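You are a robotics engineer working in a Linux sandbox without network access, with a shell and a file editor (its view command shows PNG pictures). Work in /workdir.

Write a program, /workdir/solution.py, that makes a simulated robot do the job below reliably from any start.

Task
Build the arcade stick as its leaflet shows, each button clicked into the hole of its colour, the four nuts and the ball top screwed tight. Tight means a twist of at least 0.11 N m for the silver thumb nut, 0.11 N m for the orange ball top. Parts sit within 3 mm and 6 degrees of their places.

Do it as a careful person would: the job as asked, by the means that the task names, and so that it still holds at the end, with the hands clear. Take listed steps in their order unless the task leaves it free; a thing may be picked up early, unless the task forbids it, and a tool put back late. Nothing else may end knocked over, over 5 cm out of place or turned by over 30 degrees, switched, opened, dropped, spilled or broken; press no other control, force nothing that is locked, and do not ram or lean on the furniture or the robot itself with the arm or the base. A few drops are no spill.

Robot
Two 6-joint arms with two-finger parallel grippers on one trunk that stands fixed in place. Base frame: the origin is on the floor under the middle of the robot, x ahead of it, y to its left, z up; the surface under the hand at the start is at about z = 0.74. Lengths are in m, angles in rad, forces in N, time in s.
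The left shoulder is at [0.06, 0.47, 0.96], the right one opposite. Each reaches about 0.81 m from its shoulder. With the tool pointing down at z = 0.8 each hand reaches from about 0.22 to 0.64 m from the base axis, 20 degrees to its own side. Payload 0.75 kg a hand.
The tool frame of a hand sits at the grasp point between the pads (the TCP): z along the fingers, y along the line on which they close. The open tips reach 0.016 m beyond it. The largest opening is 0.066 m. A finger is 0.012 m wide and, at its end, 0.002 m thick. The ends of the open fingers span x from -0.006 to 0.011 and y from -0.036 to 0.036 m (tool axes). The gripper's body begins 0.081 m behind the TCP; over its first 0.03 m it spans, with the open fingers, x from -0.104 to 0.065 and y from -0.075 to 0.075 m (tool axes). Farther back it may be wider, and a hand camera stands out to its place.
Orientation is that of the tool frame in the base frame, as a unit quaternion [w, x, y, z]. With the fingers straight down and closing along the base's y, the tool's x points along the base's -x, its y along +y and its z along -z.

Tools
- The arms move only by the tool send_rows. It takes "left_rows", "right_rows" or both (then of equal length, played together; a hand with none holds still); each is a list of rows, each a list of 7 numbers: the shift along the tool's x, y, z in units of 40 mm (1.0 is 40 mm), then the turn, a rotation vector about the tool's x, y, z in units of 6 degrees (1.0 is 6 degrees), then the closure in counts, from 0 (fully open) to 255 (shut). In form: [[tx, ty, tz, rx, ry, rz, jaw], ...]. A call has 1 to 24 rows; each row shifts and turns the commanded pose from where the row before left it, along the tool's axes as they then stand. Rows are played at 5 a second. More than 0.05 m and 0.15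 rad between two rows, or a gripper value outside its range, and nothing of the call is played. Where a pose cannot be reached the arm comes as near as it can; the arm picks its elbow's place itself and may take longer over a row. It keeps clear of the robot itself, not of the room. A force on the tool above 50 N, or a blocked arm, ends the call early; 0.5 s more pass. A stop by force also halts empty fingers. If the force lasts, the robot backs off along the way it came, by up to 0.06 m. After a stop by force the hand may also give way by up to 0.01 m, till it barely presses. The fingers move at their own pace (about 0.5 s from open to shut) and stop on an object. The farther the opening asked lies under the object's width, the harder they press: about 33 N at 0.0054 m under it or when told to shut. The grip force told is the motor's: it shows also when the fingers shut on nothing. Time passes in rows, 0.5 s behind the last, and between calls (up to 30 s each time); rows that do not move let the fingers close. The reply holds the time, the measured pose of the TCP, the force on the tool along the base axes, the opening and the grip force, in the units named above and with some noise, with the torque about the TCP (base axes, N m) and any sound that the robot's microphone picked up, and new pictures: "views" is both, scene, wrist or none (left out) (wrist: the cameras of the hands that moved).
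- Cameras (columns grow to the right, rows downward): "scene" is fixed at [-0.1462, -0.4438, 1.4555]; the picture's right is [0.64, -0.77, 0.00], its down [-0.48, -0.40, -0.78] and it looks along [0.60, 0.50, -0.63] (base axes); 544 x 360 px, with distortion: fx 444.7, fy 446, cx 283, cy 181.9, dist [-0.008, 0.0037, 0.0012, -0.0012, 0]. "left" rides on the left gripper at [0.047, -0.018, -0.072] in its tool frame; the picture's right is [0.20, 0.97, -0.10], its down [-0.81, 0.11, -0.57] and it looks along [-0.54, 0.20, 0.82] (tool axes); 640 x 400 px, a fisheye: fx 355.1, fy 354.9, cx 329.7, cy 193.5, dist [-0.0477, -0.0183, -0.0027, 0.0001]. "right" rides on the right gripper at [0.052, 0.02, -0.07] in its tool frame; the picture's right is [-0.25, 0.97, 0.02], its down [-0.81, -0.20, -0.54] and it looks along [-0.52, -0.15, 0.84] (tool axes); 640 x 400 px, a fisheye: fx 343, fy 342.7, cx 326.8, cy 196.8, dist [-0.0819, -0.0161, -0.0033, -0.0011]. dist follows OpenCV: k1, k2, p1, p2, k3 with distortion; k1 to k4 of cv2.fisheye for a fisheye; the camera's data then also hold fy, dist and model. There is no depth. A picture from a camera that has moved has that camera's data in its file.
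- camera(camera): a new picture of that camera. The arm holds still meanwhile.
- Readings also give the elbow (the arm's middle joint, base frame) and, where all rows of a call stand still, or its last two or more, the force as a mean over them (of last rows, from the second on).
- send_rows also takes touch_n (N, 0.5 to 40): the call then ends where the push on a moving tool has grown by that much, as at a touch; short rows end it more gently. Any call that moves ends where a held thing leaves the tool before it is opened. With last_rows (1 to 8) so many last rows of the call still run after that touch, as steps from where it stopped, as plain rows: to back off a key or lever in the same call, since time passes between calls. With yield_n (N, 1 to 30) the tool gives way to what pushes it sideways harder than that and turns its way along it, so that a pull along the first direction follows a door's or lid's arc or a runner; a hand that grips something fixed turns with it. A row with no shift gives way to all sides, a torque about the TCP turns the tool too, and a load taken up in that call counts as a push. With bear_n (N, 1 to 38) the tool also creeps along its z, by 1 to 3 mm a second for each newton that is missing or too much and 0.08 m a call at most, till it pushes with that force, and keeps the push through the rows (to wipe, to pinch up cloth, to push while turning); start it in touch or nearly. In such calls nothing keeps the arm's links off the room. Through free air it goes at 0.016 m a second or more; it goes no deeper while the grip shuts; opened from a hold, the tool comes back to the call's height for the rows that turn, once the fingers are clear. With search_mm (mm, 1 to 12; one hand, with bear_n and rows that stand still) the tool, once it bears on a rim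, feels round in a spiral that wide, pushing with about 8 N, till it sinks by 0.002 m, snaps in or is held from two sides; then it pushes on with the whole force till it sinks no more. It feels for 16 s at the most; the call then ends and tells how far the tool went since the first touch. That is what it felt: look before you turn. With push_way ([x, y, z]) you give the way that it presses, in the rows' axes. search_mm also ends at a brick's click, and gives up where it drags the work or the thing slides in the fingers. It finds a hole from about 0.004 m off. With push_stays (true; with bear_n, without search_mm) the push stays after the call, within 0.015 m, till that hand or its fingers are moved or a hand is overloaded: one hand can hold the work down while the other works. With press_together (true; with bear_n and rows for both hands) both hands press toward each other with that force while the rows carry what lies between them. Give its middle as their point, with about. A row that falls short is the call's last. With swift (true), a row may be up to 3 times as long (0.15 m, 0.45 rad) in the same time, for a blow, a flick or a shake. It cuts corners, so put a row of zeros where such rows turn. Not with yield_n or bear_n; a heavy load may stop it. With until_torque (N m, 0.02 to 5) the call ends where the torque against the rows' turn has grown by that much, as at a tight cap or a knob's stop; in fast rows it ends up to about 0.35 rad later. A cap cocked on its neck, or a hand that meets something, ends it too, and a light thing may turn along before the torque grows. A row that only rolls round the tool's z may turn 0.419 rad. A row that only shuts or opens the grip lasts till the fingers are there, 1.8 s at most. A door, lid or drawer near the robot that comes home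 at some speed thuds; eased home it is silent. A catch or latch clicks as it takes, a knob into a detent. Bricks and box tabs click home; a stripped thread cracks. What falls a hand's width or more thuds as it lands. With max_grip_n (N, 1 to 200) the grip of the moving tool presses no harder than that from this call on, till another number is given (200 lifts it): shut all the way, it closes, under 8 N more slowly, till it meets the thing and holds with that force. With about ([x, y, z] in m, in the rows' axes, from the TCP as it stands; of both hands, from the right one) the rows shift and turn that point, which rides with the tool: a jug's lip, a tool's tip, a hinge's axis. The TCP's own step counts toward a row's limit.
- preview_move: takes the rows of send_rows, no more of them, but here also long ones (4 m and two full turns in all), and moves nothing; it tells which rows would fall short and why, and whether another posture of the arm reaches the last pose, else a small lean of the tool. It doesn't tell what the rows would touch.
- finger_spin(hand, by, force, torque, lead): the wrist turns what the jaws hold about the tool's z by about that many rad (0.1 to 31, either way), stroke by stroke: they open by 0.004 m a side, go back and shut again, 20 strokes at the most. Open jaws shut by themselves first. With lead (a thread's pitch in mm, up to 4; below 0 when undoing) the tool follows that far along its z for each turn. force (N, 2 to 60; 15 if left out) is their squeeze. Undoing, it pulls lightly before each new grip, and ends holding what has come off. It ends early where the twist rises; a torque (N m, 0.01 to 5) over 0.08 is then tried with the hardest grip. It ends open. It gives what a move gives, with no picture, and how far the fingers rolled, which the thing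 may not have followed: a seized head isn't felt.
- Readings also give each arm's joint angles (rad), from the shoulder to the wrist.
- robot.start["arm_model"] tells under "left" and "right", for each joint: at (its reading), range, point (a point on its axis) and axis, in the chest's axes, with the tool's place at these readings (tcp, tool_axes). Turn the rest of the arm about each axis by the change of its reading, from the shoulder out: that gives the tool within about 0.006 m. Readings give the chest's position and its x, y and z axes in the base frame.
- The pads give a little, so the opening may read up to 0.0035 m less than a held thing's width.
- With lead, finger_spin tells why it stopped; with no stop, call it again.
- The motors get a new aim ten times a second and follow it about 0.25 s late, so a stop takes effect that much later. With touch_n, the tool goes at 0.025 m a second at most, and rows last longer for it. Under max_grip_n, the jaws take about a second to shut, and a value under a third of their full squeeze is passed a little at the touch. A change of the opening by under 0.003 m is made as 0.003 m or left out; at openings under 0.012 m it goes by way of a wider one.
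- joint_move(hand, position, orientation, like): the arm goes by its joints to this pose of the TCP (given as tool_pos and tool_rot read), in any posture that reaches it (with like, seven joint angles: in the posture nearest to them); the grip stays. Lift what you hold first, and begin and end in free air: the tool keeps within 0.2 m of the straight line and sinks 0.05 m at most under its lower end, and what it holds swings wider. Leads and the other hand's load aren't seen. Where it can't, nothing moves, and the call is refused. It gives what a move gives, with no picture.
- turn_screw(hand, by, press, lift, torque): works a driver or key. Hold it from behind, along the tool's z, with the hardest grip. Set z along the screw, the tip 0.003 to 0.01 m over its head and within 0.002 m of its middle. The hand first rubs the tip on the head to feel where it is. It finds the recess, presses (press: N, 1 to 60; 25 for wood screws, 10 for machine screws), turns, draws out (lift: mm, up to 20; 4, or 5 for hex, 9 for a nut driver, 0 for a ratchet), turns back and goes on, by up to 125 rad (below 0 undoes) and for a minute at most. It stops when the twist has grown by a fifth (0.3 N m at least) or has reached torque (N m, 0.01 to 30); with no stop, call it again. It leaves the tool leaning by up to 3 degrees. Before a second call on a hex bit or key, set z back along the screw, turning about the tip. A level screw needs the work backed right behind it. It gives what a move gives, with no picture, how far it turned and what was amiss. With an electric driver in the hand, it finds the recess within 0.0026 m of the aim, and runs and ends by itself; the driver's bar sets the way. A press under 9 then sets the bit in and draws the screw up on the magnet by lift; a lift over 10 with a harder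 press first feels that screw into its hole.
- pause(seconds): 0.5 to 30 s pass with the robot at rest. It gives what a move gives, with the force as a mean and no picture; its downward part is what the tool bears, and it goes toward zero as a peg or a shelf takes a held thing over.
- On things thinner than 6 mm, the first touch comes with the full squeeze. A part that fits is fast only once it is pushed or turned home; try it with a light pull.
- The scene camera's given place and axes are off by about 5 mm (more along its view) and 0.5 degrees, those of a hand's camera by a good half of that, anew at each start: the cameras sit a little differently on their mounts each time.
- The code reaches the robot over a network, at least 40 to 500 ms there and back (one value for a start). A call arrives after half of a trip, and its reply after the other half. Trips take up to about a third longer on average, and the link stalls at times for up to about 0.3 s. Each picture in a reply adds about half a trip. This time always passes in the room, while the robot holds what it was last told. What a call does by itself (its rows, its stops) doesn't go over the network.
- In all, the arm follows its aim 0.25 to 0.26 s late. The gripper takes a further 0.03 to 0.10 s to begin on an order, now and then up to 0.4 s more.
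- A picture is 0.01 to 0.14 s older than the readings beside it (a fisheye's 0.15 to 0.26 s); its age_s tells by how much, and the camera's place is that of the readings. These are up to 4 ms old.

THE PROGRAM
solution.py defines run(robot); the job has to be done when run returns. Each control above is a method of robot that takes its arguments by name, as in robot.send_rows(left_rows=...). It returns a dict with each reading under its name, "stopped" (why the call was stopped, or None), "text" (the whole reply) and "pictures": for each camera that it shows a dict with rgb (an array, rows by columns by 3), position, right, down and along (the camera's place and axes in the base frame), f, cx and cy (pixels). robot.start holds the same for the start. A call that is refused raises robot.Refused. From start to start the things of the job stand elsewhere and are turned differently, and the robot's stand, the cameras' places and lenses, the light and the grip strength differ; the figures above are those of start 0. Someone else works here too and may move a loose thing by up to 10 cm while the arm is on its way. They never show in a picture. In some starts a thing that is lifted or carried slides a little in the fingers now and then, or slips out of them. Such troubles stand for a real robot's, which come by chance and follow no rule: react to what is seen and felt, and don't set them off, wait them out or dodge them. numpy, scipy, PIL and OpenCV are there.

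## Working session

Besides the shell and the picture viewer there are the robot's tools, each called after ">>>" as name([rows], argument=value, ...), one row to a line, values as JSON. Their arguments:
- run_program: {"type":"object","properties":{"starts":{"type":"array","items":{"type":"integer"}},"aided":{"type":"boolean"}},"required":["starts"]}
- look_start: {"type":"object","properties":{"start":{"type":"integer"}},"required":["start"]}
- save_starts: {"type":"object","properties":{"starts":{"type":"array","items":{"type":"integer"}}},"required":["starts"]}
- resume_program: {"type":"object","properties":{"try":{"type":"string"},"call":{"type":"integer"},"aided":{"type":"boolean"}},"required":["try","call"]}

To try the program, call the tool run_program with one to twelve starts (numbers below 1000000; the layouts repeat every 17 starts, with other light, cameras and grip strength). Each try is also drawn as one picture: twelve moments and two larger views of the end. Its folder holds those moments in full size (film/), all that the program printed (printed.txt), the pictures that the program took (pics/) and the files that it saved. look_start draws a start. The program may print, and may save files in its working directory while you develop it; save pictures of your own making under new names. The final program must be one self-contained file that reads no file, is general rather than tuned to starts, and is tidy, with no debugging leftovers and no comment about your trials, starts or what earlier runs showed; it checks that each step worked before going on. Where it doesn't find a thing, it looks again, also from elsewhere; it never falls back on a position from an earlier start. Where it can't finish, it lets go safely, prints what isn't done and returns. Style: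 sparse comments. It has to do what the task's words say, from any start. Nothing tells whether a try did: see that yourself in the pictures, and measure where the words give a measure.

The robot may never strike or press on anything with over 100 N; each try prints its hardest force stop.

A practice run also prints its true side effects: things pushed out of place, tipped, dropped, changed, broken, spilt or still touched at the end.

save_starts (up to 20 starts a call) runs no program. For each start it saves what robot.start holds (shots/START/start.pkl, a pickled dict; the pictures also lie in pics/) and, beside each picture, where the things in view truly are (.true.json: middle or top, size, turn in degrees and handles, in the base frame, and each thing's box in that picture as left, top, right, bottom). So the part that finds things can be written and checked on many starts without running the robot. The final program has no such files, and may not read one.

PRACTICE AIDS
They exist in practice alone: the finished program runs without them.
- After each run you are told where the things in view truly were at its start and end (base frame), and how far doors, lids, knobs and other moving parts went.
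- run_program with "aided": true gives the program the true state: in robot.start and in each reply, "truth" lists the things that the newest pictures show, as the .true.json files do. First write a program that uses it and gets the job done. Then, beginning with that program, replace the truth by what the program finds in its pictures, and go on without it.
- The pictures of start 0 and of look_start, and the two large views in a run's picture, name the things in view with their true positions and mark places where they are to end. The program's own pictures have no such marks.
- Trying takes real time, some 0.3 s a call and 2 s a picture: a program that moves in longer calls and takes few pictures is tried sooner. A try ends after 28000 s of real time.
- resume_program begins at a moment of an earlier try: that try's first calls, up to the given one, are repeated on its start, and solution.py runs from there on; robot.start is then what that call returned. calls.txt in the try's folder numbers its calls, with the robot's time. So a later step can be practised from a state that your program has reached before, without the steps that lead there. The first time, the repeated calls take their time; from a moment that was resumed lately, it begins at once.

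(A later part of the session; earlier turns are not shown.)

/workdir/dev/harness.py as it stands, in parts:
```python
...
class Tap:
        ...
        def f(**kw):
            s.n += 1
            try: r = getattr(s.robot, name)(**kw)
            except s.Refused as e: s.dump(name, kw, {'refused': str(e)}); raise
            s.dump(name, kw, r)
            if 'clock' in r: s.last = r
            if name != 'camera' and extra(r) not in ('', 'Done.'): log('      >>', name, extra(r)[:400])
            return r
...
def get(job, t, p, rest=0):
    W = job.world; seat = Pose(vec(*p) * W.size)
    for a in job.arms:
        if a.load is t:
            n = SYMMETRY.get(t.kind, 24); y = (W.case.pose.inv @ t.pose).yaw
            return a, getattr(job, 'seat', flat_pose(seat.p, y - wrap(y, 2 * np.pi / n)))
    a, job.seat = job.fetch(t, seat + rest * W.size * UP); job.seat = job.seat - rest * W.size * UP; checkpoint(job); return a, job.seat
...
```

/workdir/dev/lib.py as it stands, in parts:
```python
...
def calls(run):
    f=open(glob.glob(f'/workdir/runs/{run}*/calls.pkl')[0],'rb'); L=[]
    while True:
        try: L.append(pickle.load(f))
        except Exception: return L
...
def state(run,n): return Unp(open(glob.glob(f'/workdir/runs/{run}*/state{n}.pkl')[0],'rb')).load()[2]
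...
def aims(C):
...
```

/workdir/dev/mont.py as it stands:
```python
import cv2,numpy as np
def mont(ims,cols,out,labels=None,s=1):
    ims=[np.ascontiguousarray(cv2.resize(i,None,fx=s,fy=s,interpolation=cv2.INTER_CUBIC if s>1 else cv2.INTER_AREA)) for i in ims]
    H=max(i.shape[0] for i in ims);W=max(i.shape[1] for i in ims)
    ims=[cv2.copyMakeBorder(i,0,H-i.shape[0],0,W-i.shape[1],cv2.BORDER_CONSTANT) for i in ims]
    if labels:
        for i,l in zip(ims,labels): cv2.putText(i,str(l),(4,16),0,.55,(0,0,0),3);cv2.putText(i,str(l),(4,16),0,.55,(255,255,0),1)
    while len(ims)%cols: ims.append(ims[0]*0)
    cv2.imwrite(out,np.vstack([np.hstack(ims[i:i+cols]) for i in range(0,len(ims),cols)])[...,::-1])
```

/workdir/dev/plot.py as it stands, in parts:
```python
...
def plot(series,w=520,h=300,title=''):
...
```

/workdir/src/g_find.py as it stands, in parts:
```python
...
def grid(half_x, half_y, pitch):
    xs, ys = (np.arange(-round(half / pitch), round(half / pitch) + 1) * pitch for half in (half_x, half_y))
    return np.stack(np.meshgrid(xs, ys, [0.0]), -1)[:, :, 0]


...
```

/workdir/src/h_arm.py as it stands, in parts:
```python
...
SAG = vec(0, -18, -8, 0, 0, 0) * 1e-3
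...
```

```bash
cd /workdir && cat dev/n.py; cat dev/harness.py; cat src/e_parts.py
```

```text
import sys,glob,cv2,numpy as np
ims=[]
for a in sys.argv[1:]:
    if '_' in a: d=glob.glob('/workdir/runs/'+a.replace('_','_start')+'*')[0]; continue
    ims.append(cv2.imread(f'{d}/n{int(a):03d}.jpg'))
n=1 if len(ims)==1 else 2 if len(ims)<=4 else 3; f={1:.8,2:.5,3:.4}[n]
ims=[cv2.resize(i,None,fx=f,fy=f,interpolation=3) for i in ims]
while len(ims)%n: ims.append(ims[0]*0)
cv2.imwrite('/workdir/v/a.png',np.vstack([np.hstack(ims[i:i+n]) for i in range(0,len(ims),n)]))


import pickle, time, sys
np.set_printoptions(precision=2, suppress=True, linewidth=200)
class Tap:
    def __init__(s, robot):
        s.robot, s.start, s.Refused, s.n = robot, robot.start, robot.Refused, 0
        s.f = open('calls.pkl', 'wb'); s.dump('start', {}, robot.start); s.last = robot.start
    def dump(s, name, kw, r):
        r = dict(r); r['pictures'] = {k: dict(p, rgb=cv2.imencode('.png', np.asarray(p['rgb']), [16, 1])[1]) for k, p in (r.get('pictures') or {}).items()}
        pickle.dump((name, kw, r), s.f); s.f.flush()
    def __getattr__(s, name):
        if name.startswith('__'): raise AttributeError(name)
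        def f(**kw):
            s.n += 1
            try: r = getattr(s.robot, name)(**kw)
            except s.Refused as e: s.dump(name, kw, {'refused': str(e)}); raise
            s.dump(name, kw, r)
            if 'clock' in r: s.last = r
            if name != 'camera' and extra(r) not in ('', 'Done.'): log('      >>', name, extra(r)[:400])
            return r
        return f
    def __reduce__(s): return (dict, ())
def extra(r):
    return ' | '.join(l for l in r['text'].split('\n') if not l.startswith(('clock', 'left_', 'right_', 'chest', 'stops so far', 'hardest press', 'left joints', 'right joints')))
TAP = None; NOTE = [0]; T0 = time.time()
def log(*a):
    a = [round(float(x), 3) if isinstance(x, (float, np.floating)) else x for x in a]
    with open('log.txt', 'a') as f: print(f"{TAP.n}@{TAP.last['clock']:.0f}", *a, file=f)
def note(tag, view, thing, fit, *more):
    NOTE[0] += 1; s = 2
    im = cv2.resize(view.rgb.clip(0, 255).astype(np.uint8), None, fx=s, fy=s, interpolation=cv2.INTER_CUBIC)
    cs, _ = cv2.findContours(cv2.resize(view.free, None, fx=s, fy=s, interpolation=0), cv2.RETR_LIST, cv2.CHAIN_APPROX_SIMPLE); cv2.drawContours(im, cs, -1, (120, 120, 255), 1)
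    for u in (view.project(fit.pose(thing.shape.edges(fit.pose.inv(view.pose.p))[0])) + .5) * s - .5: cv2.circle(im, tuple((u * 16).astype(int).tolist()), 28, (255, 0, 255), -1, cv2.LINE_AA, 4)
    cv2.putText(im, f'{NOTE[0]} {tag} {thing.kind} {fit.support:.2f}', (10, 40), 0, 1.2, (255, 255, 0), 2)
    with open('notes.pkl', 'ab') as f: pickle.dump((NOTE[0], TAP.n, tag, thing.kind, (thing.pose.p, thing.pose.R), (fit.pose.p, fit.pose.R), (view.pose.p, view.pose.R), np.packbits(view.free)), f)
    cv2.imwrite(f'n{NOTE[0]:03d}.jpg', im[..., ::-1], [1, 80])
    log(f'   #{NOTE[0]}', tag, thing.kind, f'{fit.support:.2f}/{fit.share:.2f}', (fit.pose(thing.shape.middle) - thing.middle) / MM, (turn_of(fit.pose.R @ thing.pose.R.T) / DEG).round(1), *more)
def begin(robot, state=None):
    global TAP
    TAP = Tap(robot)
    if state is None: return Job(TAP)
    import base64, zlib
    TAP.n, NOTE[0], job = Unp(io.BytesIO(zlib.decompress(base64.b64decode(state)))).load()
    for a in job.arms: a.robot = TAP
    job.world.resize(1)
    return job
import io
class Pk(pickle.Pickler):
    def persistent_id(s, o): return o.__name__ if isinstance(o, type) and o.__module__ == Pose.__module__ else None
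class Unp(pickle.Unpickler):
    def persistent_load(s, n): return globals()[n]
def setback(job, e):
    import traceback
    log('SETBACK', e if isinstance(e, Trouble) else traceback.format_exc())
def checkpoint(job):
    for a in job.arms: a.last_view = copy.copy(a.last_view); a.last_view.rgb = np.zeros_like(a.last_view.rgb)
    keep, job.world.first_views = job.world.first_views, []
    with open(f'state{TAP.n}.pkl', 'wb') as f: Pk(f).dump((TAP.n, NOTE[0], job))
    job.world.first_views = keep
    log('CHECKPOINT', round(time.time() - T0))
STATE = None
def get(job, t, p, rest=0):
    W = job.world; seat = Pose(vec(*p) * W.size)
    for a in job.arms:
        if a.load is t:
            n = SYMMETRY.get(t.kind, 24); y = (W.case.pose.inv @ t.pose).yaw
            return a, getattr(job, 'seat', flat_pose(seat.p, y - wrap(y, 2 * np.pi / n)))
    a, job.seat = job.fetch(t, seat + rest * W.size * UP); job.seat = job.seat - rest * W.size * UP; checkpoint(job); return a, job.seat
def tr(name,z=.765):
    if 'truth' not in TAP.last: return ''
    r=TAP.camera(camera='scene'); return [(t['centre'],t['yaw'],t['tilt'],t['foot_top_z'][0]) for t in r['truth'] if any(n in t['name'] for n in name.split()) and t['centre'][2]>z]


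# Sizes in mm at full scale. The case's x runs from the lever to the buttons, its y toward the white button.
RIM, FLOOR, FEET, PLATE, STUD_TOP, MAT = 43, 3, 2, 3, 56.5, 8
SEAT, PINS, PIN_BED = (-72, 0), (36, 0), 8
STUDS = [(x, y) for y in (-65, 65) for x in (-110, 110)]
HOLES = ([(colour, (x, y - row)) for colour, x, y in (("red", -20, 10), ("yellow", 16, 22), ("green", 52, 22),
                                                      ("blue", 88, 18)) for row in (0, 38)] + [("white", (34, 60))])
COLLAR_TOP, SHOULDER, SHAFT_TOP = 38.5, 73, 83
PARTS = {"board": 1, "lever": 1, "ball": 1, "red": 2, "yellow": 2, "green": 2, "blue": 2,
         "washer": 1, "white": 1, "sleeve": 1, "nut": 4}
BUTTONS = ("red", "yellow", "green", "blue", "white")
SCREWED = ("nut", "ball")
TOPPLED_TILTS = dict(dict.fromkeys(BUTTONS, (84, 180)), nut=(90, 180), sleeve=(90,), lever=(90, 78))
TINTS = {"red": vec(1, -0.6, -0.4), "yellow": vec(0.6, 0.4, -1.4), "green": vec(-0.7, 1, -0.6),
         "blue": vec(-0.5, -0.5, 1), "ball": vec(1, -0.2, -0.8)}
RING_CHANNEL = {"red": EX, "yellow": EX, "green": vec(-0.4, 1, 0), "blue": vec(-0.2, 0, 1), "white": DARKER}


def case_shape(size):
    inside = wall_edges((-122.4, 122.4), (-77.4, 77.4), (FLOOR, RIM), 10, -1)
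    lines = [wall_edges((-125, 125), (-80, 80), (0, RIM), 14), inside[inside[:, 0, 2] < RIM / 2]]
    lines += [square_edges((x - 4, x + 4), (-14, 14), PIN_BED, LIGHTER, 3.4) for x in (PINS[0] - 33, PINS[0] + 33)]
    for rib in (vec(26.6, 28.4), vec(-28.4, -26.6)):
        for xs, ys in ((SEAT[0] + rib, (-18, 18)), (SEAT[0] + vec(-18, 18), rib)):
            walls = wall_edges(xs, ys, (FLOOR, 13), 6)
            lines += [walls[walls[:, 0, 2] < 8], square_edges(xs, ys, 13, LIGHTER, 6)]
    return Shape(size, [box((-125, 125), (-80, 80), (0, RIM))], lines, vec(-1.5, 1.5, 0), 90, well=(125, 80, RIM))


def panel_shape(size):
    lines = [straight_edge(a, b, -UP, 24) for a, b in list(sides((-125, 125), (-38, 80), PLATE))[1:]]
    lines += [straight_edge((125, y - 9.6, PLATE), (-125, y + 9.6, PLATE), EX, 24) for y in (-47.85, -54.45)]
    lines += [round_edge(12, PLATE, vec(-0.3, 0.3, 0.7), SEAT), round_edge(28.1, PLATE, EX, SEAT, 48)]
    lines += [round_edge(3, PLATE, DARKER, stud, 12) for stud in STUDS[2:]]
    for colour, place in HOLES:
        lines.append(round_edge(12 if colour == "white" else 15, PLATE, RING_CHANNEL[colour], place, 20))
        if colour != "white":
            lines.append(round_edge(17.8, PLATE, UP if colour in ("red", "yellow") else EX, place, 20))
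    return Shape(size, [box((-125, 125), (-80, 80), (0, PLATE))], lines)


def board_shape(size):
    plugs = ((8, 15), (-15, -8))
    lines = [round_edge(2.5, 1.6, EX, (x, 0), 16) for x in (-33, 33)]
    for ys in plugs:
        lines += [square_edges((-22, 22), ys, 11.5, LIGHTER, 3.4)]
        lines += [straight_edge(a, b, vec(0.6, -1, 0), int(norm(b - a) / 3.4), unit(np.cross(b - a, UP)))
                  for a, b in sides((-22, 22), ys, 1.6)]
    blocks = [box((-22, 22), ys, (1.6, 11.5)) for ys in plugs]
    return Shape(size, [box((-40, 40), (-18, 18), (0, 1.6))] + blocks, lines, OTHER, blinds=blocks)


def lever_shape(size):
    solids = [box((-26, 26), (-26, 26), (0, 33.5)), lathe((4.5, 33.5), (4.5, SHOULDER)),
              lathe((3, SHOULDER), (3, SHAFT_TOP))]
    lines = [straight_edge(a, b, OTHER, 20, UP) for a, b in sides((-26, 26), (-26, 26), 33.5)]
    shape = Shape(size, solids, lines + [round_edge(9, COLLAR_TOP, LIGHTER, count=12)], OTHER)
    shape.middle = UP * 22 * size
    return shape


def button_shape(size, radius, tint):
    solids = [lathe((radius + 0.15, 20.3), (radius + 0.15, 21.6), (radius - 1.2, 23)),
              lathe((radius - 2.55, 0), (radius - 1.9, 1.3), (radius - 1.9, 20.3)),
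              lathe((radius - 4.5, 23), (radius - 4.5, 26), (radius / 3, 28))]
    return Shape(size, solids, outline=OTHER, tint=tint)


def tube_shape(size, radius, height, bore, contrast):
    lines = [round_edge(bore, z, contrast, count=20, facing=facing) for z, facing in ((height, UP), (0, -UP))]
    return Shape(size, [lathe((radius, 0), (radius, height))], lines, contrast)


def nut_shape(size):
    lines = [round_edge(2.6, 14, DARKER, count=20), round_edge(2.6, 0, DARKER, count=20, facing=-UP),
             round_edge(9.35, 14, OTHER, count=40), round_edge(6.5, 0, OTHER, count=28, facing=-UP)]
    return Shape(size, [lathe((9.35, 5), (9.35, 14)), lathe((6.5, 0), (6.5, 5))], lines, OTHER)


def part_shapes(scale):
    size = scale * MM
    sphere = lathe(*[(17.1 * np.sin(a), 17 - 17.1 * np.cos(a)) for a in np.linspace(0.1, 3.1, 20)])
    shapes = {colour: button_shape(size, 13.5 if colour == "white" else 16.5, TINTS.get(colour)) for colour, _ in HOLES}
    return dict(shapes, case=case_shape(size), panel=panel_shape(size), board=board_shape(size),
                lever=lever_shape(size), ball=Shape(size, [sphere], outline=OTHER, tint=TINTS["ball"]),
                sleeve=tube_shape(size, 6.5, 32, 5, DARKER), washer=tube_shape(size, 18, 2, 7.5, OTHER), nut=nut_shape(size))


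class Thing:
    def __init__(self, kind, pose, shapes):
        self.kind, self.pose, self.shapes = kind, pose, shapes
        self.name = kind + " button" * (kind in BUTTONS)
        self.seat, self.turned, self.pressed, self.clicked = None, 0.0, 0, False

    @property
    def shape(self):
        return self.shapes[self.kind]

    @property
    def solids(self):
        return [self.pose(solid) for solid in self.shape.solids]

    @property
    def middle(self):
        return self.pose(self.shape.middle)

    @property
    def foot(self):
        return self.middle * FLAT + UP * np.vstack(self.solids)[:, 2].min()

    @property
    def toppled(self):
        return self.pose.tilt > 0.5

    @property
    def squared(self):
        """The pose stood plumb or, for a part on its side, rolled until its y is level."""
        if np.sin(self.pose.tilt) < 0.5:
            plumb, pivot = (-UP, 0.7) if self.toppled else (UP, 1.5)
            return self.pose.turned(turn_onto(self.pose.axis, plumb), self.pose(pivot * self.shape.middle))
        across, level = self.pose.R[:, 1], unit(np.cross(UP, self.pose.axis))
        return self.pose.turned(turn_onto(across, level if level @ across > 0 else -level))
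```

```bash
cd /workdir && python3 dev/n.py 040_139 93 95 96 97 98 102
```

```text
(no output)
```

View /workdir/v/a.png

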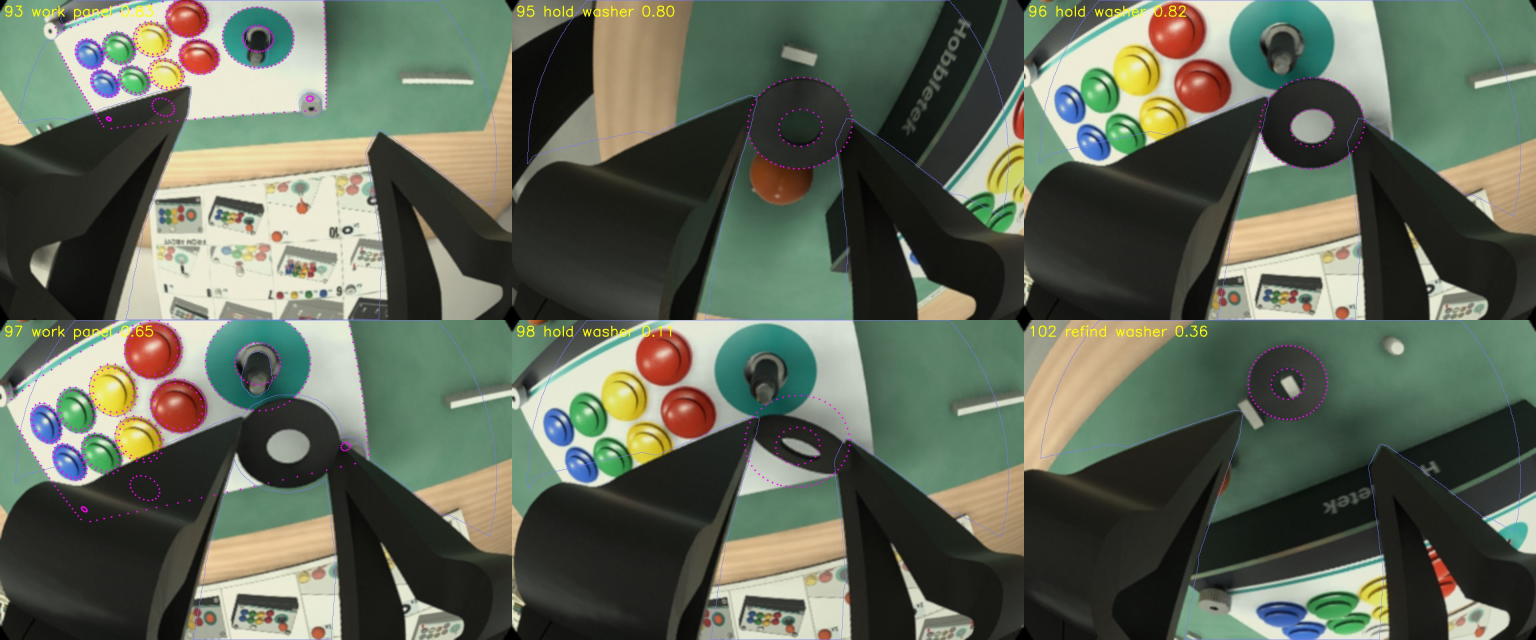

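```bash
cd /workdir && cat dev/cl.py; cat dev/lib.py; cat dev/ins.py; python3 dev/cl.py 040_139 774 790; for r in runs/03[4-9]*/ runs/040*/; do echo $r $(awk '/LEG washer.*True/{f=1} /LEG ball/{f=0} f' $r/log.txt | grep '  at ' | sed 's/.*at//; s/  */ /g' | head -9 | tr -d '\n'); done
```

```text
import sys; sys.path.insert(0,'/workdir/dev')
from lib import *
run=sys.argv[1].replace('_','_start'); C=calls(run); off=int(sys.argv[4]) if len(sys.argv)>4 else 0
for i in range(int(sys.argv[2]),int(sys.argv[3])+1):
    n,kw,r=C[i-off]; s='left' if 'left_rows' in kw or kw.get('hand')=='left' else 'right'
    if n!='camera': print(i,n,s,len(kw.get(s+'_rows',[])),r['clock'],r[s+'_tool_pos'],r[s+'_force'],r[s+'_width'],r['text'].partition('heard')[2][:20].split('\n')[0])
    else: print(i,'camera')
import glob,pickle,os,sys,time
DEBUG=True
_d=os.path.dirname(os.path.abspath(__file__))
for _f in sorted(glob.glob(_d+'/../src/[a-y]_*.py')): exec(compile(open(_f).read(),_f,'exec'))
from mont import mont
np.set_printoptions(precision=2,suppress=True,linewidth=200)
def q2R(q): return Rotation.from_quat([q[1],q[2],q[3],q[0]]).as_matrix()
def told(p): return Pose(p['position'],Rotation.from_matrix(np.array([p['right'],p['down'],p['along']]).T).as_matrix())
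def draw(v,items,s=2,crop=None):
    im=cv2.resize(v.rgb.clip(0,255).astype(np.uint8),None,fx=s,fy=s,interpolation=cv2.INTER_CUBIC)
    cs,_=cv2.findContours(cv2.resize(v.free,None,fx=s,fy=s,interpolation=0),cv2.RETR_LIST,cv2.CHAIN_APPROX_SIMPLE); cv2.drawContours(im,cs,-1,(120,120,255),1)
    for sh,pose in items:
        X=sh if isinstance(sh,np.ndarray) else sh.edges(pose.inv(v.pose.p))[0]
        for u in (v.project(pose(X))+.5)*s-.5: cv2.circle(im,tuple((u*16).astype(int).tolist()),16,(255,0,255),-1,cv2.LINE_AA,4)
    if crop is not None:
        c=(v.project(crop[0])*s).astype(int); h=int(crop[1]*s); im=cv2.getRectSubPix(im,(2*h,2*h),(float(c[0]),float(c[1])))
    return im
def survey(run,tags=None):
    S,L=pickle.load(open(glob.glob(f'/workdir/runs/{run}/log.pkl')[0],'rb')); V=[]; A={}
    for h in('right','left'):
        a=A[h]=Linkage(S,h); vs=[]
        for l in L:
            if l['h']==h and l['r']['pictures'] and l['r'][h+'_width']>.06: v=a.view(l['r']['pictures'][h],l['r'][h+'_width']); v.tag=l['tag']; vs.append(v)
        a.find_mount(vs)
        for v in vs: a.settle(v); v.mask_fingers()
        V+=vs
    return S,A,V
def calls(run):
    f=open(glob.glob(f'/workdir/runs/{run}*/calls.pkl')[0],'rb'); L=[]
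    while True:
        try: L.append(pickle.load(f))
        except Exception: return L
def pic(p): return dict(p,rgb=cv2.imdecode(p['rgb'],1))
def note(tag,view,thing,fit,*more): print(tag,thing.kind,f'{fit.support:.2f}/{fit.share:.2f}',(fit.pose(thing.shape.middle)-thing.middle)/MM,(turn_of(fit.pose.R@thing.pose.R.T)/DEG).round(1),*more)
log=print
class Unp(pickle.Unpickler):
    def persistent_load(s,n): return globals()[n]
def state(run,n): return Unp(open(glob.glob(f'/workdir/runs/{run}*/state{n}.pkl')[0],'rb')).load()[2]
def view_at(job,C,i,off=0):
    n,kw,r=C[i-off]; side=kw['camera']; a=job.arms[side=='right']
    w=[c[2][side+'_width'] for c in C[:i-off+1] if side+'_width' in c[2]][-1]
    v=a.view(pic(r['pictures'][side]),w); v.mask_fingers(); return v
def show(ims,n=2,f='a'):
    ims=list(ims)
    while len(ims)%n: ims.append(ims[0]*0)
    cv2.imwrite(f'/workdir/v/{f}.png',np.vstack([np.hstack(ims[i:i+n]) for i in range(0,len(ims),n)])[...,::-1])
def notes(run):
    f=open(glob.glob(f'/workdir/runs/{run}*/notes.pkl')[0],'rb'); L={}
    while True:
        try: x=pickle.load(f); L[x[0]]=x
        except Exception: return L
def noted(job,C,N,off=0):
    k,i,tag,kind,p0,p1,vp,free=N; v=view_at(job,C,i,off); v.free=np.unpackbits(free).reshape(v.free.shape); return v,kind,Pose(*p0),Pose(*p1)
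def aims(C):
    "per call: side, aim, q, wrench"
    A={s:Arm(type('R',(),dict(start=dict(C[0][2],pictures={k:pic(p) for k,p in C[0][2]['pictures'].items()}))),s) for s in('left','right')}; P={}; out={}
    for i,(n,kw,r) in enumerate(C):
        if n=='joint_move': s=kw['hand']; P[s]=Pose(kw['position'],q2R(kw['orientation']))
        elif n=='send_rows':
            s='left' if 'left_rows' in kw else 'right'
            for row in kw[s+'_rows']: P[s]=P[s]@Pose(np.array(row[:3])*.04,turn(np.array(row[3:6])*6*DEG))
        else: continue
        if 'refused' in r: continue
        a=A[s]; out[i]=(a,a.inverse(P[s]),a.inverse(a.told_tool(r)),np.r_[r[s+'_force'],r[s+'_moment']])
    return out
def tour_views(job,C,end):
    "views of the look-around that ended at call end"
    idx=[i for i in range(end-45,end+1) if C[i][0]=='camera'][-20:]
    return [view_at(job,C,i) for i in idx]
def last_state(run,n):
    job=state(run,max(s for s in(int(f.split('state')[1][:-4]) for f in glob.glob(f'/workdir/runs/{run}*/state*.pkl')) if s<=n)); job.world.resize(1); return job
def first_state(run):
    n=min(int(f.split('state')[1][:-4]) for f in glob.glob(f'/workdir/runs/{run}*/state*.pkl')); job=state(run,n); job.world.resize(1); return n,job
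def with_first(job,run,C):
    n,j0=first_state(run); W=job.world
    W.first_views=[view_at(j0,C,i) for i in range(n+1) if C[i][0]=='camera']; W.first_places=[(t.kind,t.middle) for t in j0.world.things]; return job
import sys,re,glob
for a in sys.argv[1:]:
    out=''
    for l in open(glob.glob('/workdir/runs/'+a.replace('_','_start')+'*')[0]+'/log.txt'):
        w=l.split()
        num=lambda i=0:','.join(f'{float(x):.1f}' for x in re.findall(r'\[([^\]]*)\]',l)[i].replace(',',' ').split())
        if len(w)<2: continue
        if w[1]=='LEG' and w[5]=='True': out+=f'\n{w[0]} {w[2]} {w[3][0]}{w[4]}'; last=None
        elif w[1]=='at':
            s=num()
            if s!=last: out+=' '+s
            last=s
        elif len(w)>2 and w[2]=='work': out+=f' W{w[1]}({num()})'
    print(out)
774 camera
775 send_rows left 15 1574.7 [0.5385, 0.2012, 0.8572] [-9.2, 4.7, 1.8] 0.0313 
776 camera
777 send_rows left 6 1577.5 [0.5258, 0.1912, 0.8342] [1.9, -1.2, 3.6] 0.0313 
778 send_rows left 3 1578.9 [0.5261, 0.1912, 0.8323] [-1.1, -0.4, 8.1] 0.0313 
779 send_rows left 3 1580.2 [0.5253, 0.1974, 0.8217] [2.4, -0.8, 2.1] 0.0308 
780 send_rows left 3 1581.6 [0.5244, 0.1967, 0.8204] [12.9, -6.7, -1.6] 0.0308 
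781 send_rows left 23 1587.0 [0.5241, 0.1953, 0.8203] [11.0, -5.8, -3.3] 0.0308 
782 send_rows left 7 1589.1 [0.526, 0.1951, 0.8184] [-7.0, 3.6, 18.7] 0.0308 
783 send_rows left 23 1594.4 [0.5262, 0.1954, 0.8182] [-4.5, 1.3, 17.3] 0.0304 
784 send_rows left 4 1596.0 [0.5259, 0.196, 0.8299] [0.4, -0.2, -5.0] 0.0304 
785 send_rows left 3 1597.3 [0.5247, 0.1966, 0.823] [1.8, -0.3, 2.1] 0.0304 
786 send_rows left 3 1598.7 [0.524, 0.1962, 0.8227] [3.2, -2.4, 2.5] 0.0304 
787 send_rows left 3 1600.0 [0.524, 0.1964, 0.8194] [-9.5, 4.6, 1.3] 0.0304 
788 send_rows left 6 1602.0 [0.5266, 0.1951, 0.8178] [0.2, 1.0, 18.0] 0.0303 
789 send_rows left 23 1607.3 [0.5258, 0.1952, 0.8175] [6.3, -3.4, 16.0] 0.0299 
790 send_rows left 4 1608.9 [0.5255, 0.1966, 0.8337] [-0.5, -0.8, -4.1] 0.0298 
runs/034_start119/
runs/034_start121/ [0.38 0.03 3.67] [ 0.33 -0.96 0.55] [-0.2 0.08 0.27] [-1.62 0.33 2.68] [ 1.06 -0.31 0.55] [-0.98 2.21 -4.61] [ -0.58 1.44 -21.74]
runs/035_start119/
runs/036_start116/
runs/036_start128/
runs/037_start120/ [ 0.84 -0.43 3.09] [ 0.32 -1.45 1.51] [-0.37 2.94 -5.48] [ 1.09 -0.05 -18.76] [ 1.09 -0.05 -18.76]
runs/037_start130/
runs/037_start135/ [-1.84 0.83 1.42] [ 0.06 -0.01 -2.37] [ 0.06 -0.01 -2.37] [ 0.09 0.35 -21.14] [ 0.09 0.35 -21.14]
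runs/037_start145/
runs/038_start122/ [-1.15 1.86 2.22] [ 0.52 -0.08 1.09] [-0.32 -1.15 0.95] [0.5 1.61 2.51] [1.69 0.54 0.89] [-2.25 -0.17 -5.33] [ 0.02 -0.19 -19.69] [ 0.02 -0.19 -19.69]
runs/038_start124/ [0.2 0.57 3.3 ] [-0.29 0.78 -1.26] [-1.8 0.9 -6.45] [ -1.61 1.62 -22.11] [ -1.61 1.62 -22.11]
runs/038_start132/
runs/038_start133/ [-0.48 0.56 2.64] [-0.24 -0.45 -2.76] [-0.24 -0.45 -2.76] [ -0.51 0.14 -20.96] [ -0.51 0.14 -20.96]
runs/039_start123/ [-1.36 1.05 2.63] [-1.28 0.54 -4.85] [-1.28 0.54 -4.85] [ 0.12 0.06 -19.66] [ 0.12 0.06 -19.66]
runs/039_start125/
runs/039_start126/ [-0.72 1.26 3.43] [-0.9 1.47 -4.34] [-0.9 1.47 -4.34] [ -1.25 1.73 -20.45] [ -1.25 1.73 -20.45]
runs/039_start149/ [-1.92 1.82 -1.28] [ 0.43 -1.75 0.93] [-0.97 0.59 0.06] [ 0.73 -0.78 5.51] [ 0.15 -0.4 0.72] [-0.62 2.19 -6.95] [ 0.35 2.24 -19.39] [ 0.35 2.24 -19.39]
runs/040_start127/ [-0.95 0.35 1.21] [-0.32 0.56 1. ] [2.12 0.68 2.46] [ 1.92 -1.83 8. ] [ 2.29 -0.27 0.63] [-1.83 2.29 -4.74] [ -1.82 1.27 -22.41] [ -1.82 1.27 -22.41]
runs/040_start129/ [0.06 1.55 2.62] [ 0.78 -0.77 0.6 ] [-0.13 -0.51 0.78] [-0.08 0.54 2.45] [0.22 0.2 0.74] [-3.5 0.68 -4.49] [ -2.22 1.42 -21.7 ] [ -2.22 1.42 -21.7 ]
runs/040_start131/ [-1.41 0.45 2.1 ] [-0.84 0.56 -3.47] [-0.84 0.56 -3.47] [ -0.82 -0.01 -22.42] [ -0.82 -0.01 -22.42]
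runs/040_start134/ [-0.08 0.89 3.63] [ 0.66 0.01 -2.11] [ 0.66 0.01 -2.11] [ -0.35 0.4 -20.86] [ -0.35 0.4 -20.86]
runs/040_start139/ [ 0.96 1.57 -0.33] [ 0.02 0.7 -1.68] [-0.27 -0.76 -1.8 ] [ 1.78 -1.08 -3.69] [ 1.9 -0.69 -3.89] [-0.38 0.27 0.63] [-0.44 0.5 -2.67] [-0.44 0.5 -2.67] [ 2.39 -1.08 -4.28]
runs/040_start142/ [-0.23 0.75 1.77] [ 1.16 -0.15 0.51] [-3.64 1.03 -2.5 ] [ -1.26 0.88 -21.21] [ -1.26 0.88 -21.21]
```

```bash
cd /workdir/dev && export OMP_NUM_THREADS=1 && cat > t1.py <<'E'
from lib import *
C=calls('040_start139'); A=aims(C)
for i in list(range(772,781))+list(range(819,826)):
    if i in A:
        a,aim,q,w=A[i]; print(i,len(C[i][1].get('left_rows',[])),np.array(C[i][2]['left_tool_pos'])*1e3,'q',(q*1e3).round(),'aim-q',((aim-q)*1e3).round(1),w[:3])
J=state('040_start139',765); print(J.arms[0].lag.T*1e3)
E
python3 t1.py; cat ../src/i_plan.py
```

```text
772 3 [379.4 119.9 782.2] q [-816.  666. 1535.  -45.  947.  763.] aim-q [ -4.2 -31.3  13.6   4.9 -42.1 -19.9] [-0.2 -0.3 -4.6]
773 2 [380.2 119.8 798.6] q [-816.  636. 1525.  -40.  988.  755.] aim-q [ -9.8 -35.2  18.6  -0.1 -44.2 -12.7] [ 1.   0.6 -4.8]
775 15 [538.5 201.2 857.2] q [-497.  808.  988.  -40. 1356.  106.] aim-q [  4.8 -30.2  51.7  -2.6 -52.4 -12.8] [-9.2  4.7  1.8]
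777 6 [525.8 191.2 834.2] q [-523.  800. 1081.  -45. 1260.   78.] aim-q [ -2.2 -24.7  56.6  -1.2 -49.9  -8. ] [ 1.9 -1.2  3.6]
778 3 [526.1 191.2 832.3] q [-523.  798. 1092.  -45. 1245.   78.] aim-q [ 12.2 -16.   64.5   0.3 -56.5   0.3] [-1.1 -0.4  8.1]
779 3 [525.3 197.4 821.7] q [-516.  810. 1106.  -38. 1235.   87.] aim-q [  8.8 -25.9  59.7  -5.  -49.8  -5.2] [ 2.4 -0.8  2.1]
780 3 [524.4 196.7 820.4] q [-516.  806. 1120.  -45. 1220.   81.] aim-q [ -4.3 -50.9  53.   -3.5 -44.   -7.2] [12.9 -6.7 -1.6]
819 23 [526.9 195.7 817. ] q [-519.  823. 1099.  -33. 1225.   83.] aim-q [  4.5 -10.1  80.6  -5.6 -64.   -6.5] [-2.8  1.5 16.2]
820 3 [526.7 194.7 832.1] q [-519.  806. 1079.  -40. 1266.   83.] aim-q [  3.6 -70.4  71.5  -2.  -66.3  -7.5] [ 1.3 -1.4 -3.7]
821 4 [528.4 193.8 874.3] q [-519.  769. 1001.  -38. 1383.   83.] aim-q [ -2.3 -79.6  90.9  -1.4 -78.2  -6.2] [-0.6 -0.5 -3.4]
822 20 [376.6 126.8 775.5] q [-812.  659. 1576.  -40.  910.  770.] aim-q [-14.  -10.8  39.4  -1.2 -49.8 -15.1] [0.8 0.  1.9]
823 3 [372.5 128.9 763.1] q [-815.  685. 1578.  -42.  903.  763.] aim-q [-15.5  -8.4  20.3   2.1 -46.6 -24.2] [-5.5  6.5  2.1]
824 5 [373.9 127.3 761.5] q [-816.  695. 1565.  -37.  909.  757.] aim-q [-15.5   3.5  25.1  -1.7 -59.4 -21. ] [-7.5  9.6 13.3]
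825 5 [373.8 127.7 796.2] q [-816.  620. 1567.  -35.  975.  757.] aim-q [ -8.7 -39.4  43.1  -1.8 -48.7 -19.2] [ 6.4 -5.9 -3.1]
[[  0.05 -33.58  45.69  -2.42 -50.45  -5.64]
 [  5.67  17.99   6.57   1.57   1.2    3.42]]


LEANS = np.array([0, 8, 16, 24, 32, 40, 46, 52, 58, 64, -12, -24, -36, -46, -56]) * DEG
CROSS_LEANS = vec(-88, -70, 76, 88) * DEG
SYMMETRY = {"board": 2, "lever": 4, "panel": 1}
RELAY_COST, STROKE_STEP = 2.5, 6 * DEG
CASE_PIECES = ([box((a[0], 0.97 * b[0]), (a[1], 0.97 * b[1]), (RIM,)) for a, b in sides((-125, 125), (-80, 80), 0)]
               + [ring(3, STUD_TOP, stud, 6) for stud in STUDS] + [box((-125, 125), (-80, 80), (FLOOR,))])


class Grip:
    """A way to hold a part: where the pads meet it (mm), how wide it is there and how the hand stands to it."""

    def __init__(self, size, point, width, yaw, lean, pad, spare=7, cost=0.0, final=True):
        self.point, self.width, self.lean, self.cost, self.final = vec(*point) * size, width * size, lean, cost, final
        self.opening = min(self.width + 2 * spare * MM, WIDEST)
        self.pad = vec(pad[0], 0, pad[1]) * MM
        self.tool = hand_pose(self.point, yaw, lean) @ Pose(-self.pad)


def hole_grips(size):
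    """Grips on the panel with each finger in a hole; the nearer to its middle, the better."""
    holes = [vec(*place, PLATE / 2) for _, place in HOLES[:6]]
    return [Grip(size, (a + b) / 2, norm(a - b) - 28.5, heading(a - b) + np.pi / 2, lean, (3, 10), cost=norm(a + b) / 30)
            for a, b in itertools.permutations(holes, 2) for lean in LEANS if norm(a - b) < 78 and norm(a + b) < 50]


def grips_of(kind, size, toppled=False):
    if kind == "panel":
        return hole_grips(size)
    if kind == "board":
        return ([Grip(size, (0, 0, 8 + 2.5 * abs(np.sin(lean))), 30, yaw, lean, (3, 13.5)) for yaw in (0, np.pi) for lean in LEANS]
                + [Grip(size, (0, y, 8), 44, np.pi / 2, lean, (3, 13.5), 5, 0.7, False)
                   for y in (-11.5, 11.5) for lean in LEANS])
    if kind == "lever":
        return ([Grip(size, (0, 0, 23), 52, 0, lean, (3, 12)) for lean in LEANS]
                + [Grip(size, (0, 0, 20), 52, 0, lean, (3, 12), final=False) for lean in CROSS_LEANS if toppled]
                + [Grip(size, (0, 0, 62), 9, yaw * DEG, lean, (2, 8), 10, 2) for yaw in range(0, 90, 15) for lean in LEANS])
    height, width, pad = {"nut": (10, 19, (3, 11.5)), "ball": (17, 34.2, (2, 9)), "sleeve": (24, 13, (3, 12.5)),
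                          "washer": (1, 36, (3, 13)), "white": (21.2, 27, (3, 12))}.get(kind, (21.2, 33, (3, 12)))
    # Leaning far back, the camera sees a nut end-on and cannot tell how deep it sits in the fingers.
    grips = [Grip(size, (0, 0, height), width, 0, lean, pad, final=kind != "nut" or lean > -0.5) for lean in LEANS]
    if kind in SCREWED:
        grips[0] = Grip(size, (0, 0, height), width, 0, 0, (0, pad[1]))
    if toppled:
        grips += [Grip(size, (0, 0, height), width, 0, lean, pad, final=False) for lean in CROSS_LEANS]
    if toppled and kind != "sleeve":
        height, width = (8.5, width) if kind == "nut" else (10, width - 3.8)
        grips += [Grip(size, (0, 0, height), width, 0, lean * DEG, pad, final=False) for lean in range(108, 253, 9)]
    return grips


@functools.lru_cache(64)
def hand_points(opening):
    """Points on the hand in the tool frame, each with the radius that it stands for."""
    solids = finger_solids(opening)
    shares = vec(0, 0.1, 0.2, 0.35, 0.5, 0.75, 1)[:, None, None]
    tips = np.vstack([np.vstack(solid[:4] + shares * (solid[4:] - solid[:4])) for solid in solids[:2]])
    rail, camera = box((-13, 13), np.linspace(-64, 64, 7), (-86,)), box((34, 52), (-16, 0, 16), (-81,))
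    wrist = box((-24, 22), (-18, 18), (-115, -140, -165, -190, -210))
    body = np.vstack([rail, camera, wrist, box((-50, -72, -94), (-11, 11), (-114,))]) * MM
    fingers = np.vstack([tips, *solids[2:]])
    return np.vstack([fingers, body]), np.r_[np.zeros(len(fingers)), np.full(len(body), 18 * MM)]


class Room:
    """The things as upright prisms, for keeping the hand and its load clear of them."""

    def __init__(self, world, handled=None):
        self.world, prisms = world, []
        for thing in world.things:
            solids = [] if thing is handled else thing.solids
            if thing is world.case:
                solids = [thing.pose(solid * world.size) for solid in CASE_PIECES]
            normals = turn(UP * thing.squared.yaw)[:2] @ ring(1, 0, count=12).T
            prisms += [(normals, (solid[:, :2] @ normals).max(0), solid[:, 2].max()) for solid in solids]
        self.normals, self.offsets, self.tops = (np.array(column) for column in zip(*prisms))

    def gaps(self, points, radii):
        near = ((points[0, :2] @ self.normals - self.offsets).max(1) < 0.25) & (self.tops > points[:, 2].min() - 0.03)
        beside = (self.normals[near].transpose(2, 0, 1) @ points[:, :2].T - self.offsets[near].T[..., None]).max(0)
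        gaps = np.maximum(beside - radii, points[:, 2] - radii - self.tops[near, None]).min(0, initial=1)
        (behind, _, high), (ahead, _, over) = self.world.backdrop.inv(points).T, (points - PEDESTAL_EDGE).T
        leaflet, pedestal, bench = 0.2 * high - behind + 0.01, np.maximum(ahead - 0.2 * over, over), high + (radii == 0)
        return np.minimum(gaps, np.min([leaflet, pedestal, bench], axis=0) - radii)

    def crowding(self, tool, opening, above=-1.0):
        """A cost for how close things come to those parts of the hand that are so far above the fingertips."""
        points, radii = hand_points(opening)
        points = tool(points)
        gap = self.gaps(points, radii)[points[:, 2] > tool(FINGERTIP)[2] + above].min()
        missed = sum((miss.R[:, 1] @ tool.R[:, 1]) ** 4 for miss in self.world.misses if norm(miss.p - tool.p) < 0.015)
        return np.inf if gap < 0 else 4 * np.exp(-gap / (3 * MM)) + 2 * missed

    def clear(self, arm, poses, margin):
        points, radii = hand_points(arm.jaw if arm.load is None else arm.opening)
        if arm.load is not None:
            corners = np.vstack(arm.load.shape.solids)
            spans = [np.linspace(low, high, 2 + int((high - low) / 0.02)) for low, high in zip(corners.min(0), corners.max(0))]
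            load = arm.hold(box(*spans))
            points, radii = np.vstack([points, load]), np.r_[radii, np.zeros(len(load))]
        return all(self.gaps(pose(points), radii).min() > margin for pose in poses)


def strain(arm, tools):
    """How awkward poses are for an arm; infinite where they are out of reach."""
    spare = LONGEST - np.maximum(arm.stretch(tools), arm.stretch(tools + 0.04 * UP))
    margins = arm.margins(tools)
    cost = ((np.pi - tools.tilt) ** 2 * 3 + np.exp(-spare.clip(0) / 0.012) + 0.1 * (np.pi - margins[..., 5])
            + np.exp(-margins.clip(0) / vec(0.03, 0.03, 0.03, 0.25, 0.25, 0.25)).sum(-1))
    return np.where((spare > 3 * MM) & (margins.min(-1) > 0), cost, np.inf)


def ways(room, arms, kind, pose, grips):
    """For each arm and grip that can hold the part at this pose: the cost, and the pose turned to suit."""
    lying, middle = np.sin(pose.tilt) > 0.5, room.world.shapes[kind].middle
    count = 2 if lying else SYMMETRY.get(kind, 24)
    turns = pose.R @ np.array([turn(EY * flip) @ turn(UP * 2 * np.pi * k / count) for k in range(count)
                               for flip in ((0, np.pi) if lying and kind == "sleeve" else (0,))])
    places, found = pose(middle) - turns @ middle, {}
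    for arm, grip in itertools.product(arms, grips):
        costs = strain(arm, Pose(places + turns @ grip.tool.p, turns @ grip.tool.R)) + grip.cost
        best = (np.inf, None)
        for k in np.argsort(costs):
            if costs[k] + 0.1 < best[0]:
                turned = Pose(places[k], turns[k])
                best = min(best, (costs[k] + room.crowding(turned @ grip.tool, grip.opening), turned), key=first)
        if best[1] is not None:
            found[arm, grip] = best
    return found


class Leg:
    """One arm takes a part from a start to an end with one grip; onward is the cost of the legs that follow."""

    def __init__(self, starts, ends, onward=0.0):
        self.cost, self.final = np.inf, not onward
        for key, (cost, start) in starts.items():
            if key in ends and cost + ends[key][0] + onward < self.cost:
                (self.arm, self.grip), self.start, self.end = key, start, ends[key][1]
                self.cost = cost + ends[key][0] + onward


def plan_leg(world, arms, thing, goal):
    """The first leg of the cheapest way to the goal, which may lead over bare spots of the mat."""
    room, kind, detour = Room(world, thing), thing.kind, RELAY_COST * (2 if thing.kind == "ball" else 1)
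    grips = grips_of(kind, world.size, thing.toppled)
    starts = ways(room, arms, kind, thing.squared, grips)
    ends = ways(room, arms, kind, goal, [grip for grip in grips if grip.final])
    best = Leg(starts, ends)
    if thing is world.panel or not starts or not ends:
        return best
    giver, taker = (min(found, key=lambda key: found[key][0]) for found in (starts, ends))
    if best.cost <= starts[giver][0] + ends[taker][0] + detour:
        return best
    spots = world.bare_spots(thing, [giver[0], taker[0]])
    stops, tolls = [ways(room, arms, kind, spot, grips) for spot, _ in spots], vec(*[detour + cost for _, cost in spots])
    onward = tolls + [Leg(stop, ends).cost for stop in stops]
    between = np.array([[Leg(stop, other).cost for other in stops] for stop in stops])
    for _ in range(min(len(stops), 2)):
        onward = np.minimum(onward, tolls + (between + onward).min(1))
    return min([best] + [Leg(starts, stop, rest) for stop, rest in zip(stops, onward)], key=lambda leg: leg.cost)


def plan_strokes(world, arms, thing):
    """The arm and grip that turn a part farthest at a stroke, the part's heading at its start, and its sweep."""
    room, place, options = Room(world, thing), world.case.pose(thing.seat.p), []
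    yaws = -STROKE_STEP * np.arange(round(2 * np.pi / STROKE_STEP))
    turns = np.array([turn(UP * yaw) for yaw in yaws])
    for arm, grip in itertools.product(arms, grips_of(thing.kind, world.size)):
        tools = Pose(place + turns @ grip.tool.p, turns @ grip.tool.R)
        joints = arm.inverse(tools)
        good = np.isfinite(strain(arm, tools)) & (arm.stretch(tools) < LONGEST - 8 * MM)
        good[good] = [room.crowding(Pose(p, R), grip.opening, 0.01) < 1 for p, R in zip(tools.p[good], tools.R[good])]
        linked = good & np.roll(good, -1) & (abs(np.roll(joints, -1, 0) - joints).max(1) < 3 * STROKE_STEP)
        for run, in ndimage.find_objects(ndimage.label(np.tile(linked, 2))[0]):
            sweep = (run.stop - run.start) * STROKE_STEP
            options.append((1 / sweep + 0.6 * grip.lean ** 2, (arm, grip, -run.start * STROKE_STEP, sweep)))
    if not options:
        raise Trouble(f"no hand can turn the {thing.kind}")
    return min(options, key=first)[1]


def plan_press(world, arms, thing, handy):
    """The arm and pose that bear on a button most nearly upright; the wrist is stiff only in the arm's own plane."""
    room, top, options = Room(world, thing), thing.pose(2 * thing.shape.middle), []
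    for arm, lean in itertools.product(arms, LEANS[LEANS >= 0]):
        pose = hand_pose(top, heading(top - arm.shoulder), lean) @ Pose(-FINGERTIP - EX * 5 * MM * np.sign(lean))
        options.append((strain(arm, pose) + room.crowding(pose, 0) + 0.7 * (arm is not handy), (arm, pose)))
    return min(options, key=first)[1]
```

```bash
cd /workdir/dev && export OMP_NUM_THREADS=1 && cat > lags.py <<'E'
from lib import *
for d in sorted(sum([glob.glob(f'/workdir/runs/{a}*') for a in sys.argv[1:]],[])):
    run=d.split('/')[-1]; ns=sorted(int(f.split('state')[1][:-4]) for f in glob.glob(d+'/state*.pkl'))
    S=[state(run,n) for n in ns]
    for k in (0,1): print(run[-3:],'LR'[k],' '.join(f"{n}:{abs(s.arms[k].lag[:,0]-SAG).max()*1e3:.0f}" if abs(s.arms[k].lag[:,0]-SAG).max()>.014 else f"{abs(s.arms[k].lag[:,0]-SAG).max()*1e3:.0f}" for n,s in zip(ns,S)))
E
python3 lags.py 038 039 040
```

```text
122 L 6 7 8 6 167:16 7 3 366:34 430:26 11 7 592:14 11 11 14 716:21 9 779:23 12 10 10 912:14 952:25 963:15 973:15 983:15 994:16 12 1052:15 5 14 1078:15
122 R 5 6 8 8 8 8 8 8 8 10 10 10 4 4 6 6 8 8 10 7 7 7 7 7 7 7 7 5 5 5 5 5
124 L 9 10 6 12 7 9 9 444:15 469:16 11 10 572:15 602:15 10 12 686:18 10 11 13
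124 R 13 7 7 7 244:18 11 11 11 11 10 10 13 8 6 6 686:16 6 6 6
132 L 9 9 7 8 6 4 8 10 9 7 6 10
132 R 9 8 8 190:17 10 10 8 11 12 8 7 6
133 L 12 7 7 8 11 4 443:20 531:14 7 12 10 710:15 13 12 8 14 829:19 853:32 872:21 891:31 931:26
133 R 7 8 130:17 7 7 325:16 11 11 11 12 10 9 5 5 9 10 10 10 10 10 10
123 L 13 4 7 7 5 12 7 14 9 6 8 4 6 4 11 10 12 14 608:16 13 701:24 726:24 747:14 766:16
123 R 6 7 4 4 10 7 7 7 7 7 7 7 7 7 480:15 13 545:21 587:24 608:24 635:24 701:18 726:18 747:18 766:18
125 L 9 9 7 10 13 317:16 14 10 7 8 11 12
125 R 5 9 9 6 8 8 8 5 6 9 10 7
126 L 9 9 5 9 7 10 13 466:15 10 520:18 545:18 571:19 12 626:18 651:18 674:18 707:23 11 750:14 805:23
126 R 8 13 7 7 13 318:14 8 13 13 8 8 571:16 599:22 13 651:14 674:18 7 7 7 7
149 L 6 6 6 11 4 9 483:15 11 640:16 662:18 684:18 706:18 728:18 749:18 772:18 793:18 813:18 836:18 861:23 888:19
149 R 13 10 9 5 12 9 9 6 12 12 6 7 8 11 10 14 13 836:14 861:15 888:15
127 L 8 8 6 105:16 8 14 7 13 10 7 7 7 7 7 7 7 7 8 684:18
127 R 7 5 10 10 8 8 5 12 4 11 8 12 12 11 10 7 12 10 10
129 L 7 6 4 3 233:39 295:16 362:34 9 5 5 6 11 9 621:15 14 666:18 13 718:16 11 8
129 R 8 6 6 6 6 6 6 8 8 8 7 7 14 14 7 7 9 5 5 5
131 L 8 11 5 3 5 10 13 428:22 490:26 515:22 543:18 6 10 6 8 10 7 11 13 8 10
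131 R 5 8 8 8 8 8 8 8 8 8 8 9 9 9 9 9 6 9 7 7 7
134 L 8 8 4 9 9 341:22 411:17 6 9 12 12 12 12 12 12 12 12 12 6 10
134 R 7 9 3 3 9 6 9 11 11 10 581:15 13 11 8 10 10 8 11 8 8
139 L 8 7 4 10 244:18 247:17 319:31 386:39 472:44 497:43 539:40 561:59 601:51 624:52 651:62 672:59 697:56 742:72 765:54 825:59 9 9 8 8 8 12 12 9 9
139 R 11 9 9 9 9 9 9 9 9 9 8 8 12 12 12 12 11 13 13 13 6 11 10 8 7 5 6 9 8
142 L 9 9 8 9 7 10 4 11 13 435:15 457:15 482:15 506:15 531:15 553:15 581:15 612:15 634:23 653:23
142 R 6 8 8 8 9 7 11 7 7 3 457:16 14 12 13 11 581:14 13 7 7
```

```bash
cd /workdir/dev && export OMP_NUM_THREADS=1 && cat > t1.py <<'E'
from lib import *
import matplotlib; matplotlib.use('Agg'); import matplotlib.pyplot as plt
f,ax=plt.subplots(3,1,figsize=(14,9))
for x,run in zip(ax,('040_start139','040_start129','038_start133')):
    C=calls(run); A=aims(C); I=[i for i in A if A[i][0].side=='left']
    D=np.array([A[i][1]-A[i][2] for i in I])*1e3
    for j in (0,2,3,4): x.plot(I,D[:,j],'.',ms=3,label=str(j))
    x.set_ylim(-90,90); x.grid(); x.legend(); x.set_xlim(0,900)
    for i in I:
        if C[i][0]=='joint_move': x.axvline(i,c='k')
plt.tight_layout(); plt.savefig('../v/a.png',dpi=90)
E
python3 t1.py 2>&1 | tail -3
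```

```text
    import matplotlib; matplotlib.use('Agg'); import matplotlib.pyplot as plt
    ^^^^^^^^^^^^^^^^^
ModuleNotFoundError: No module named 'matplotlib'
```

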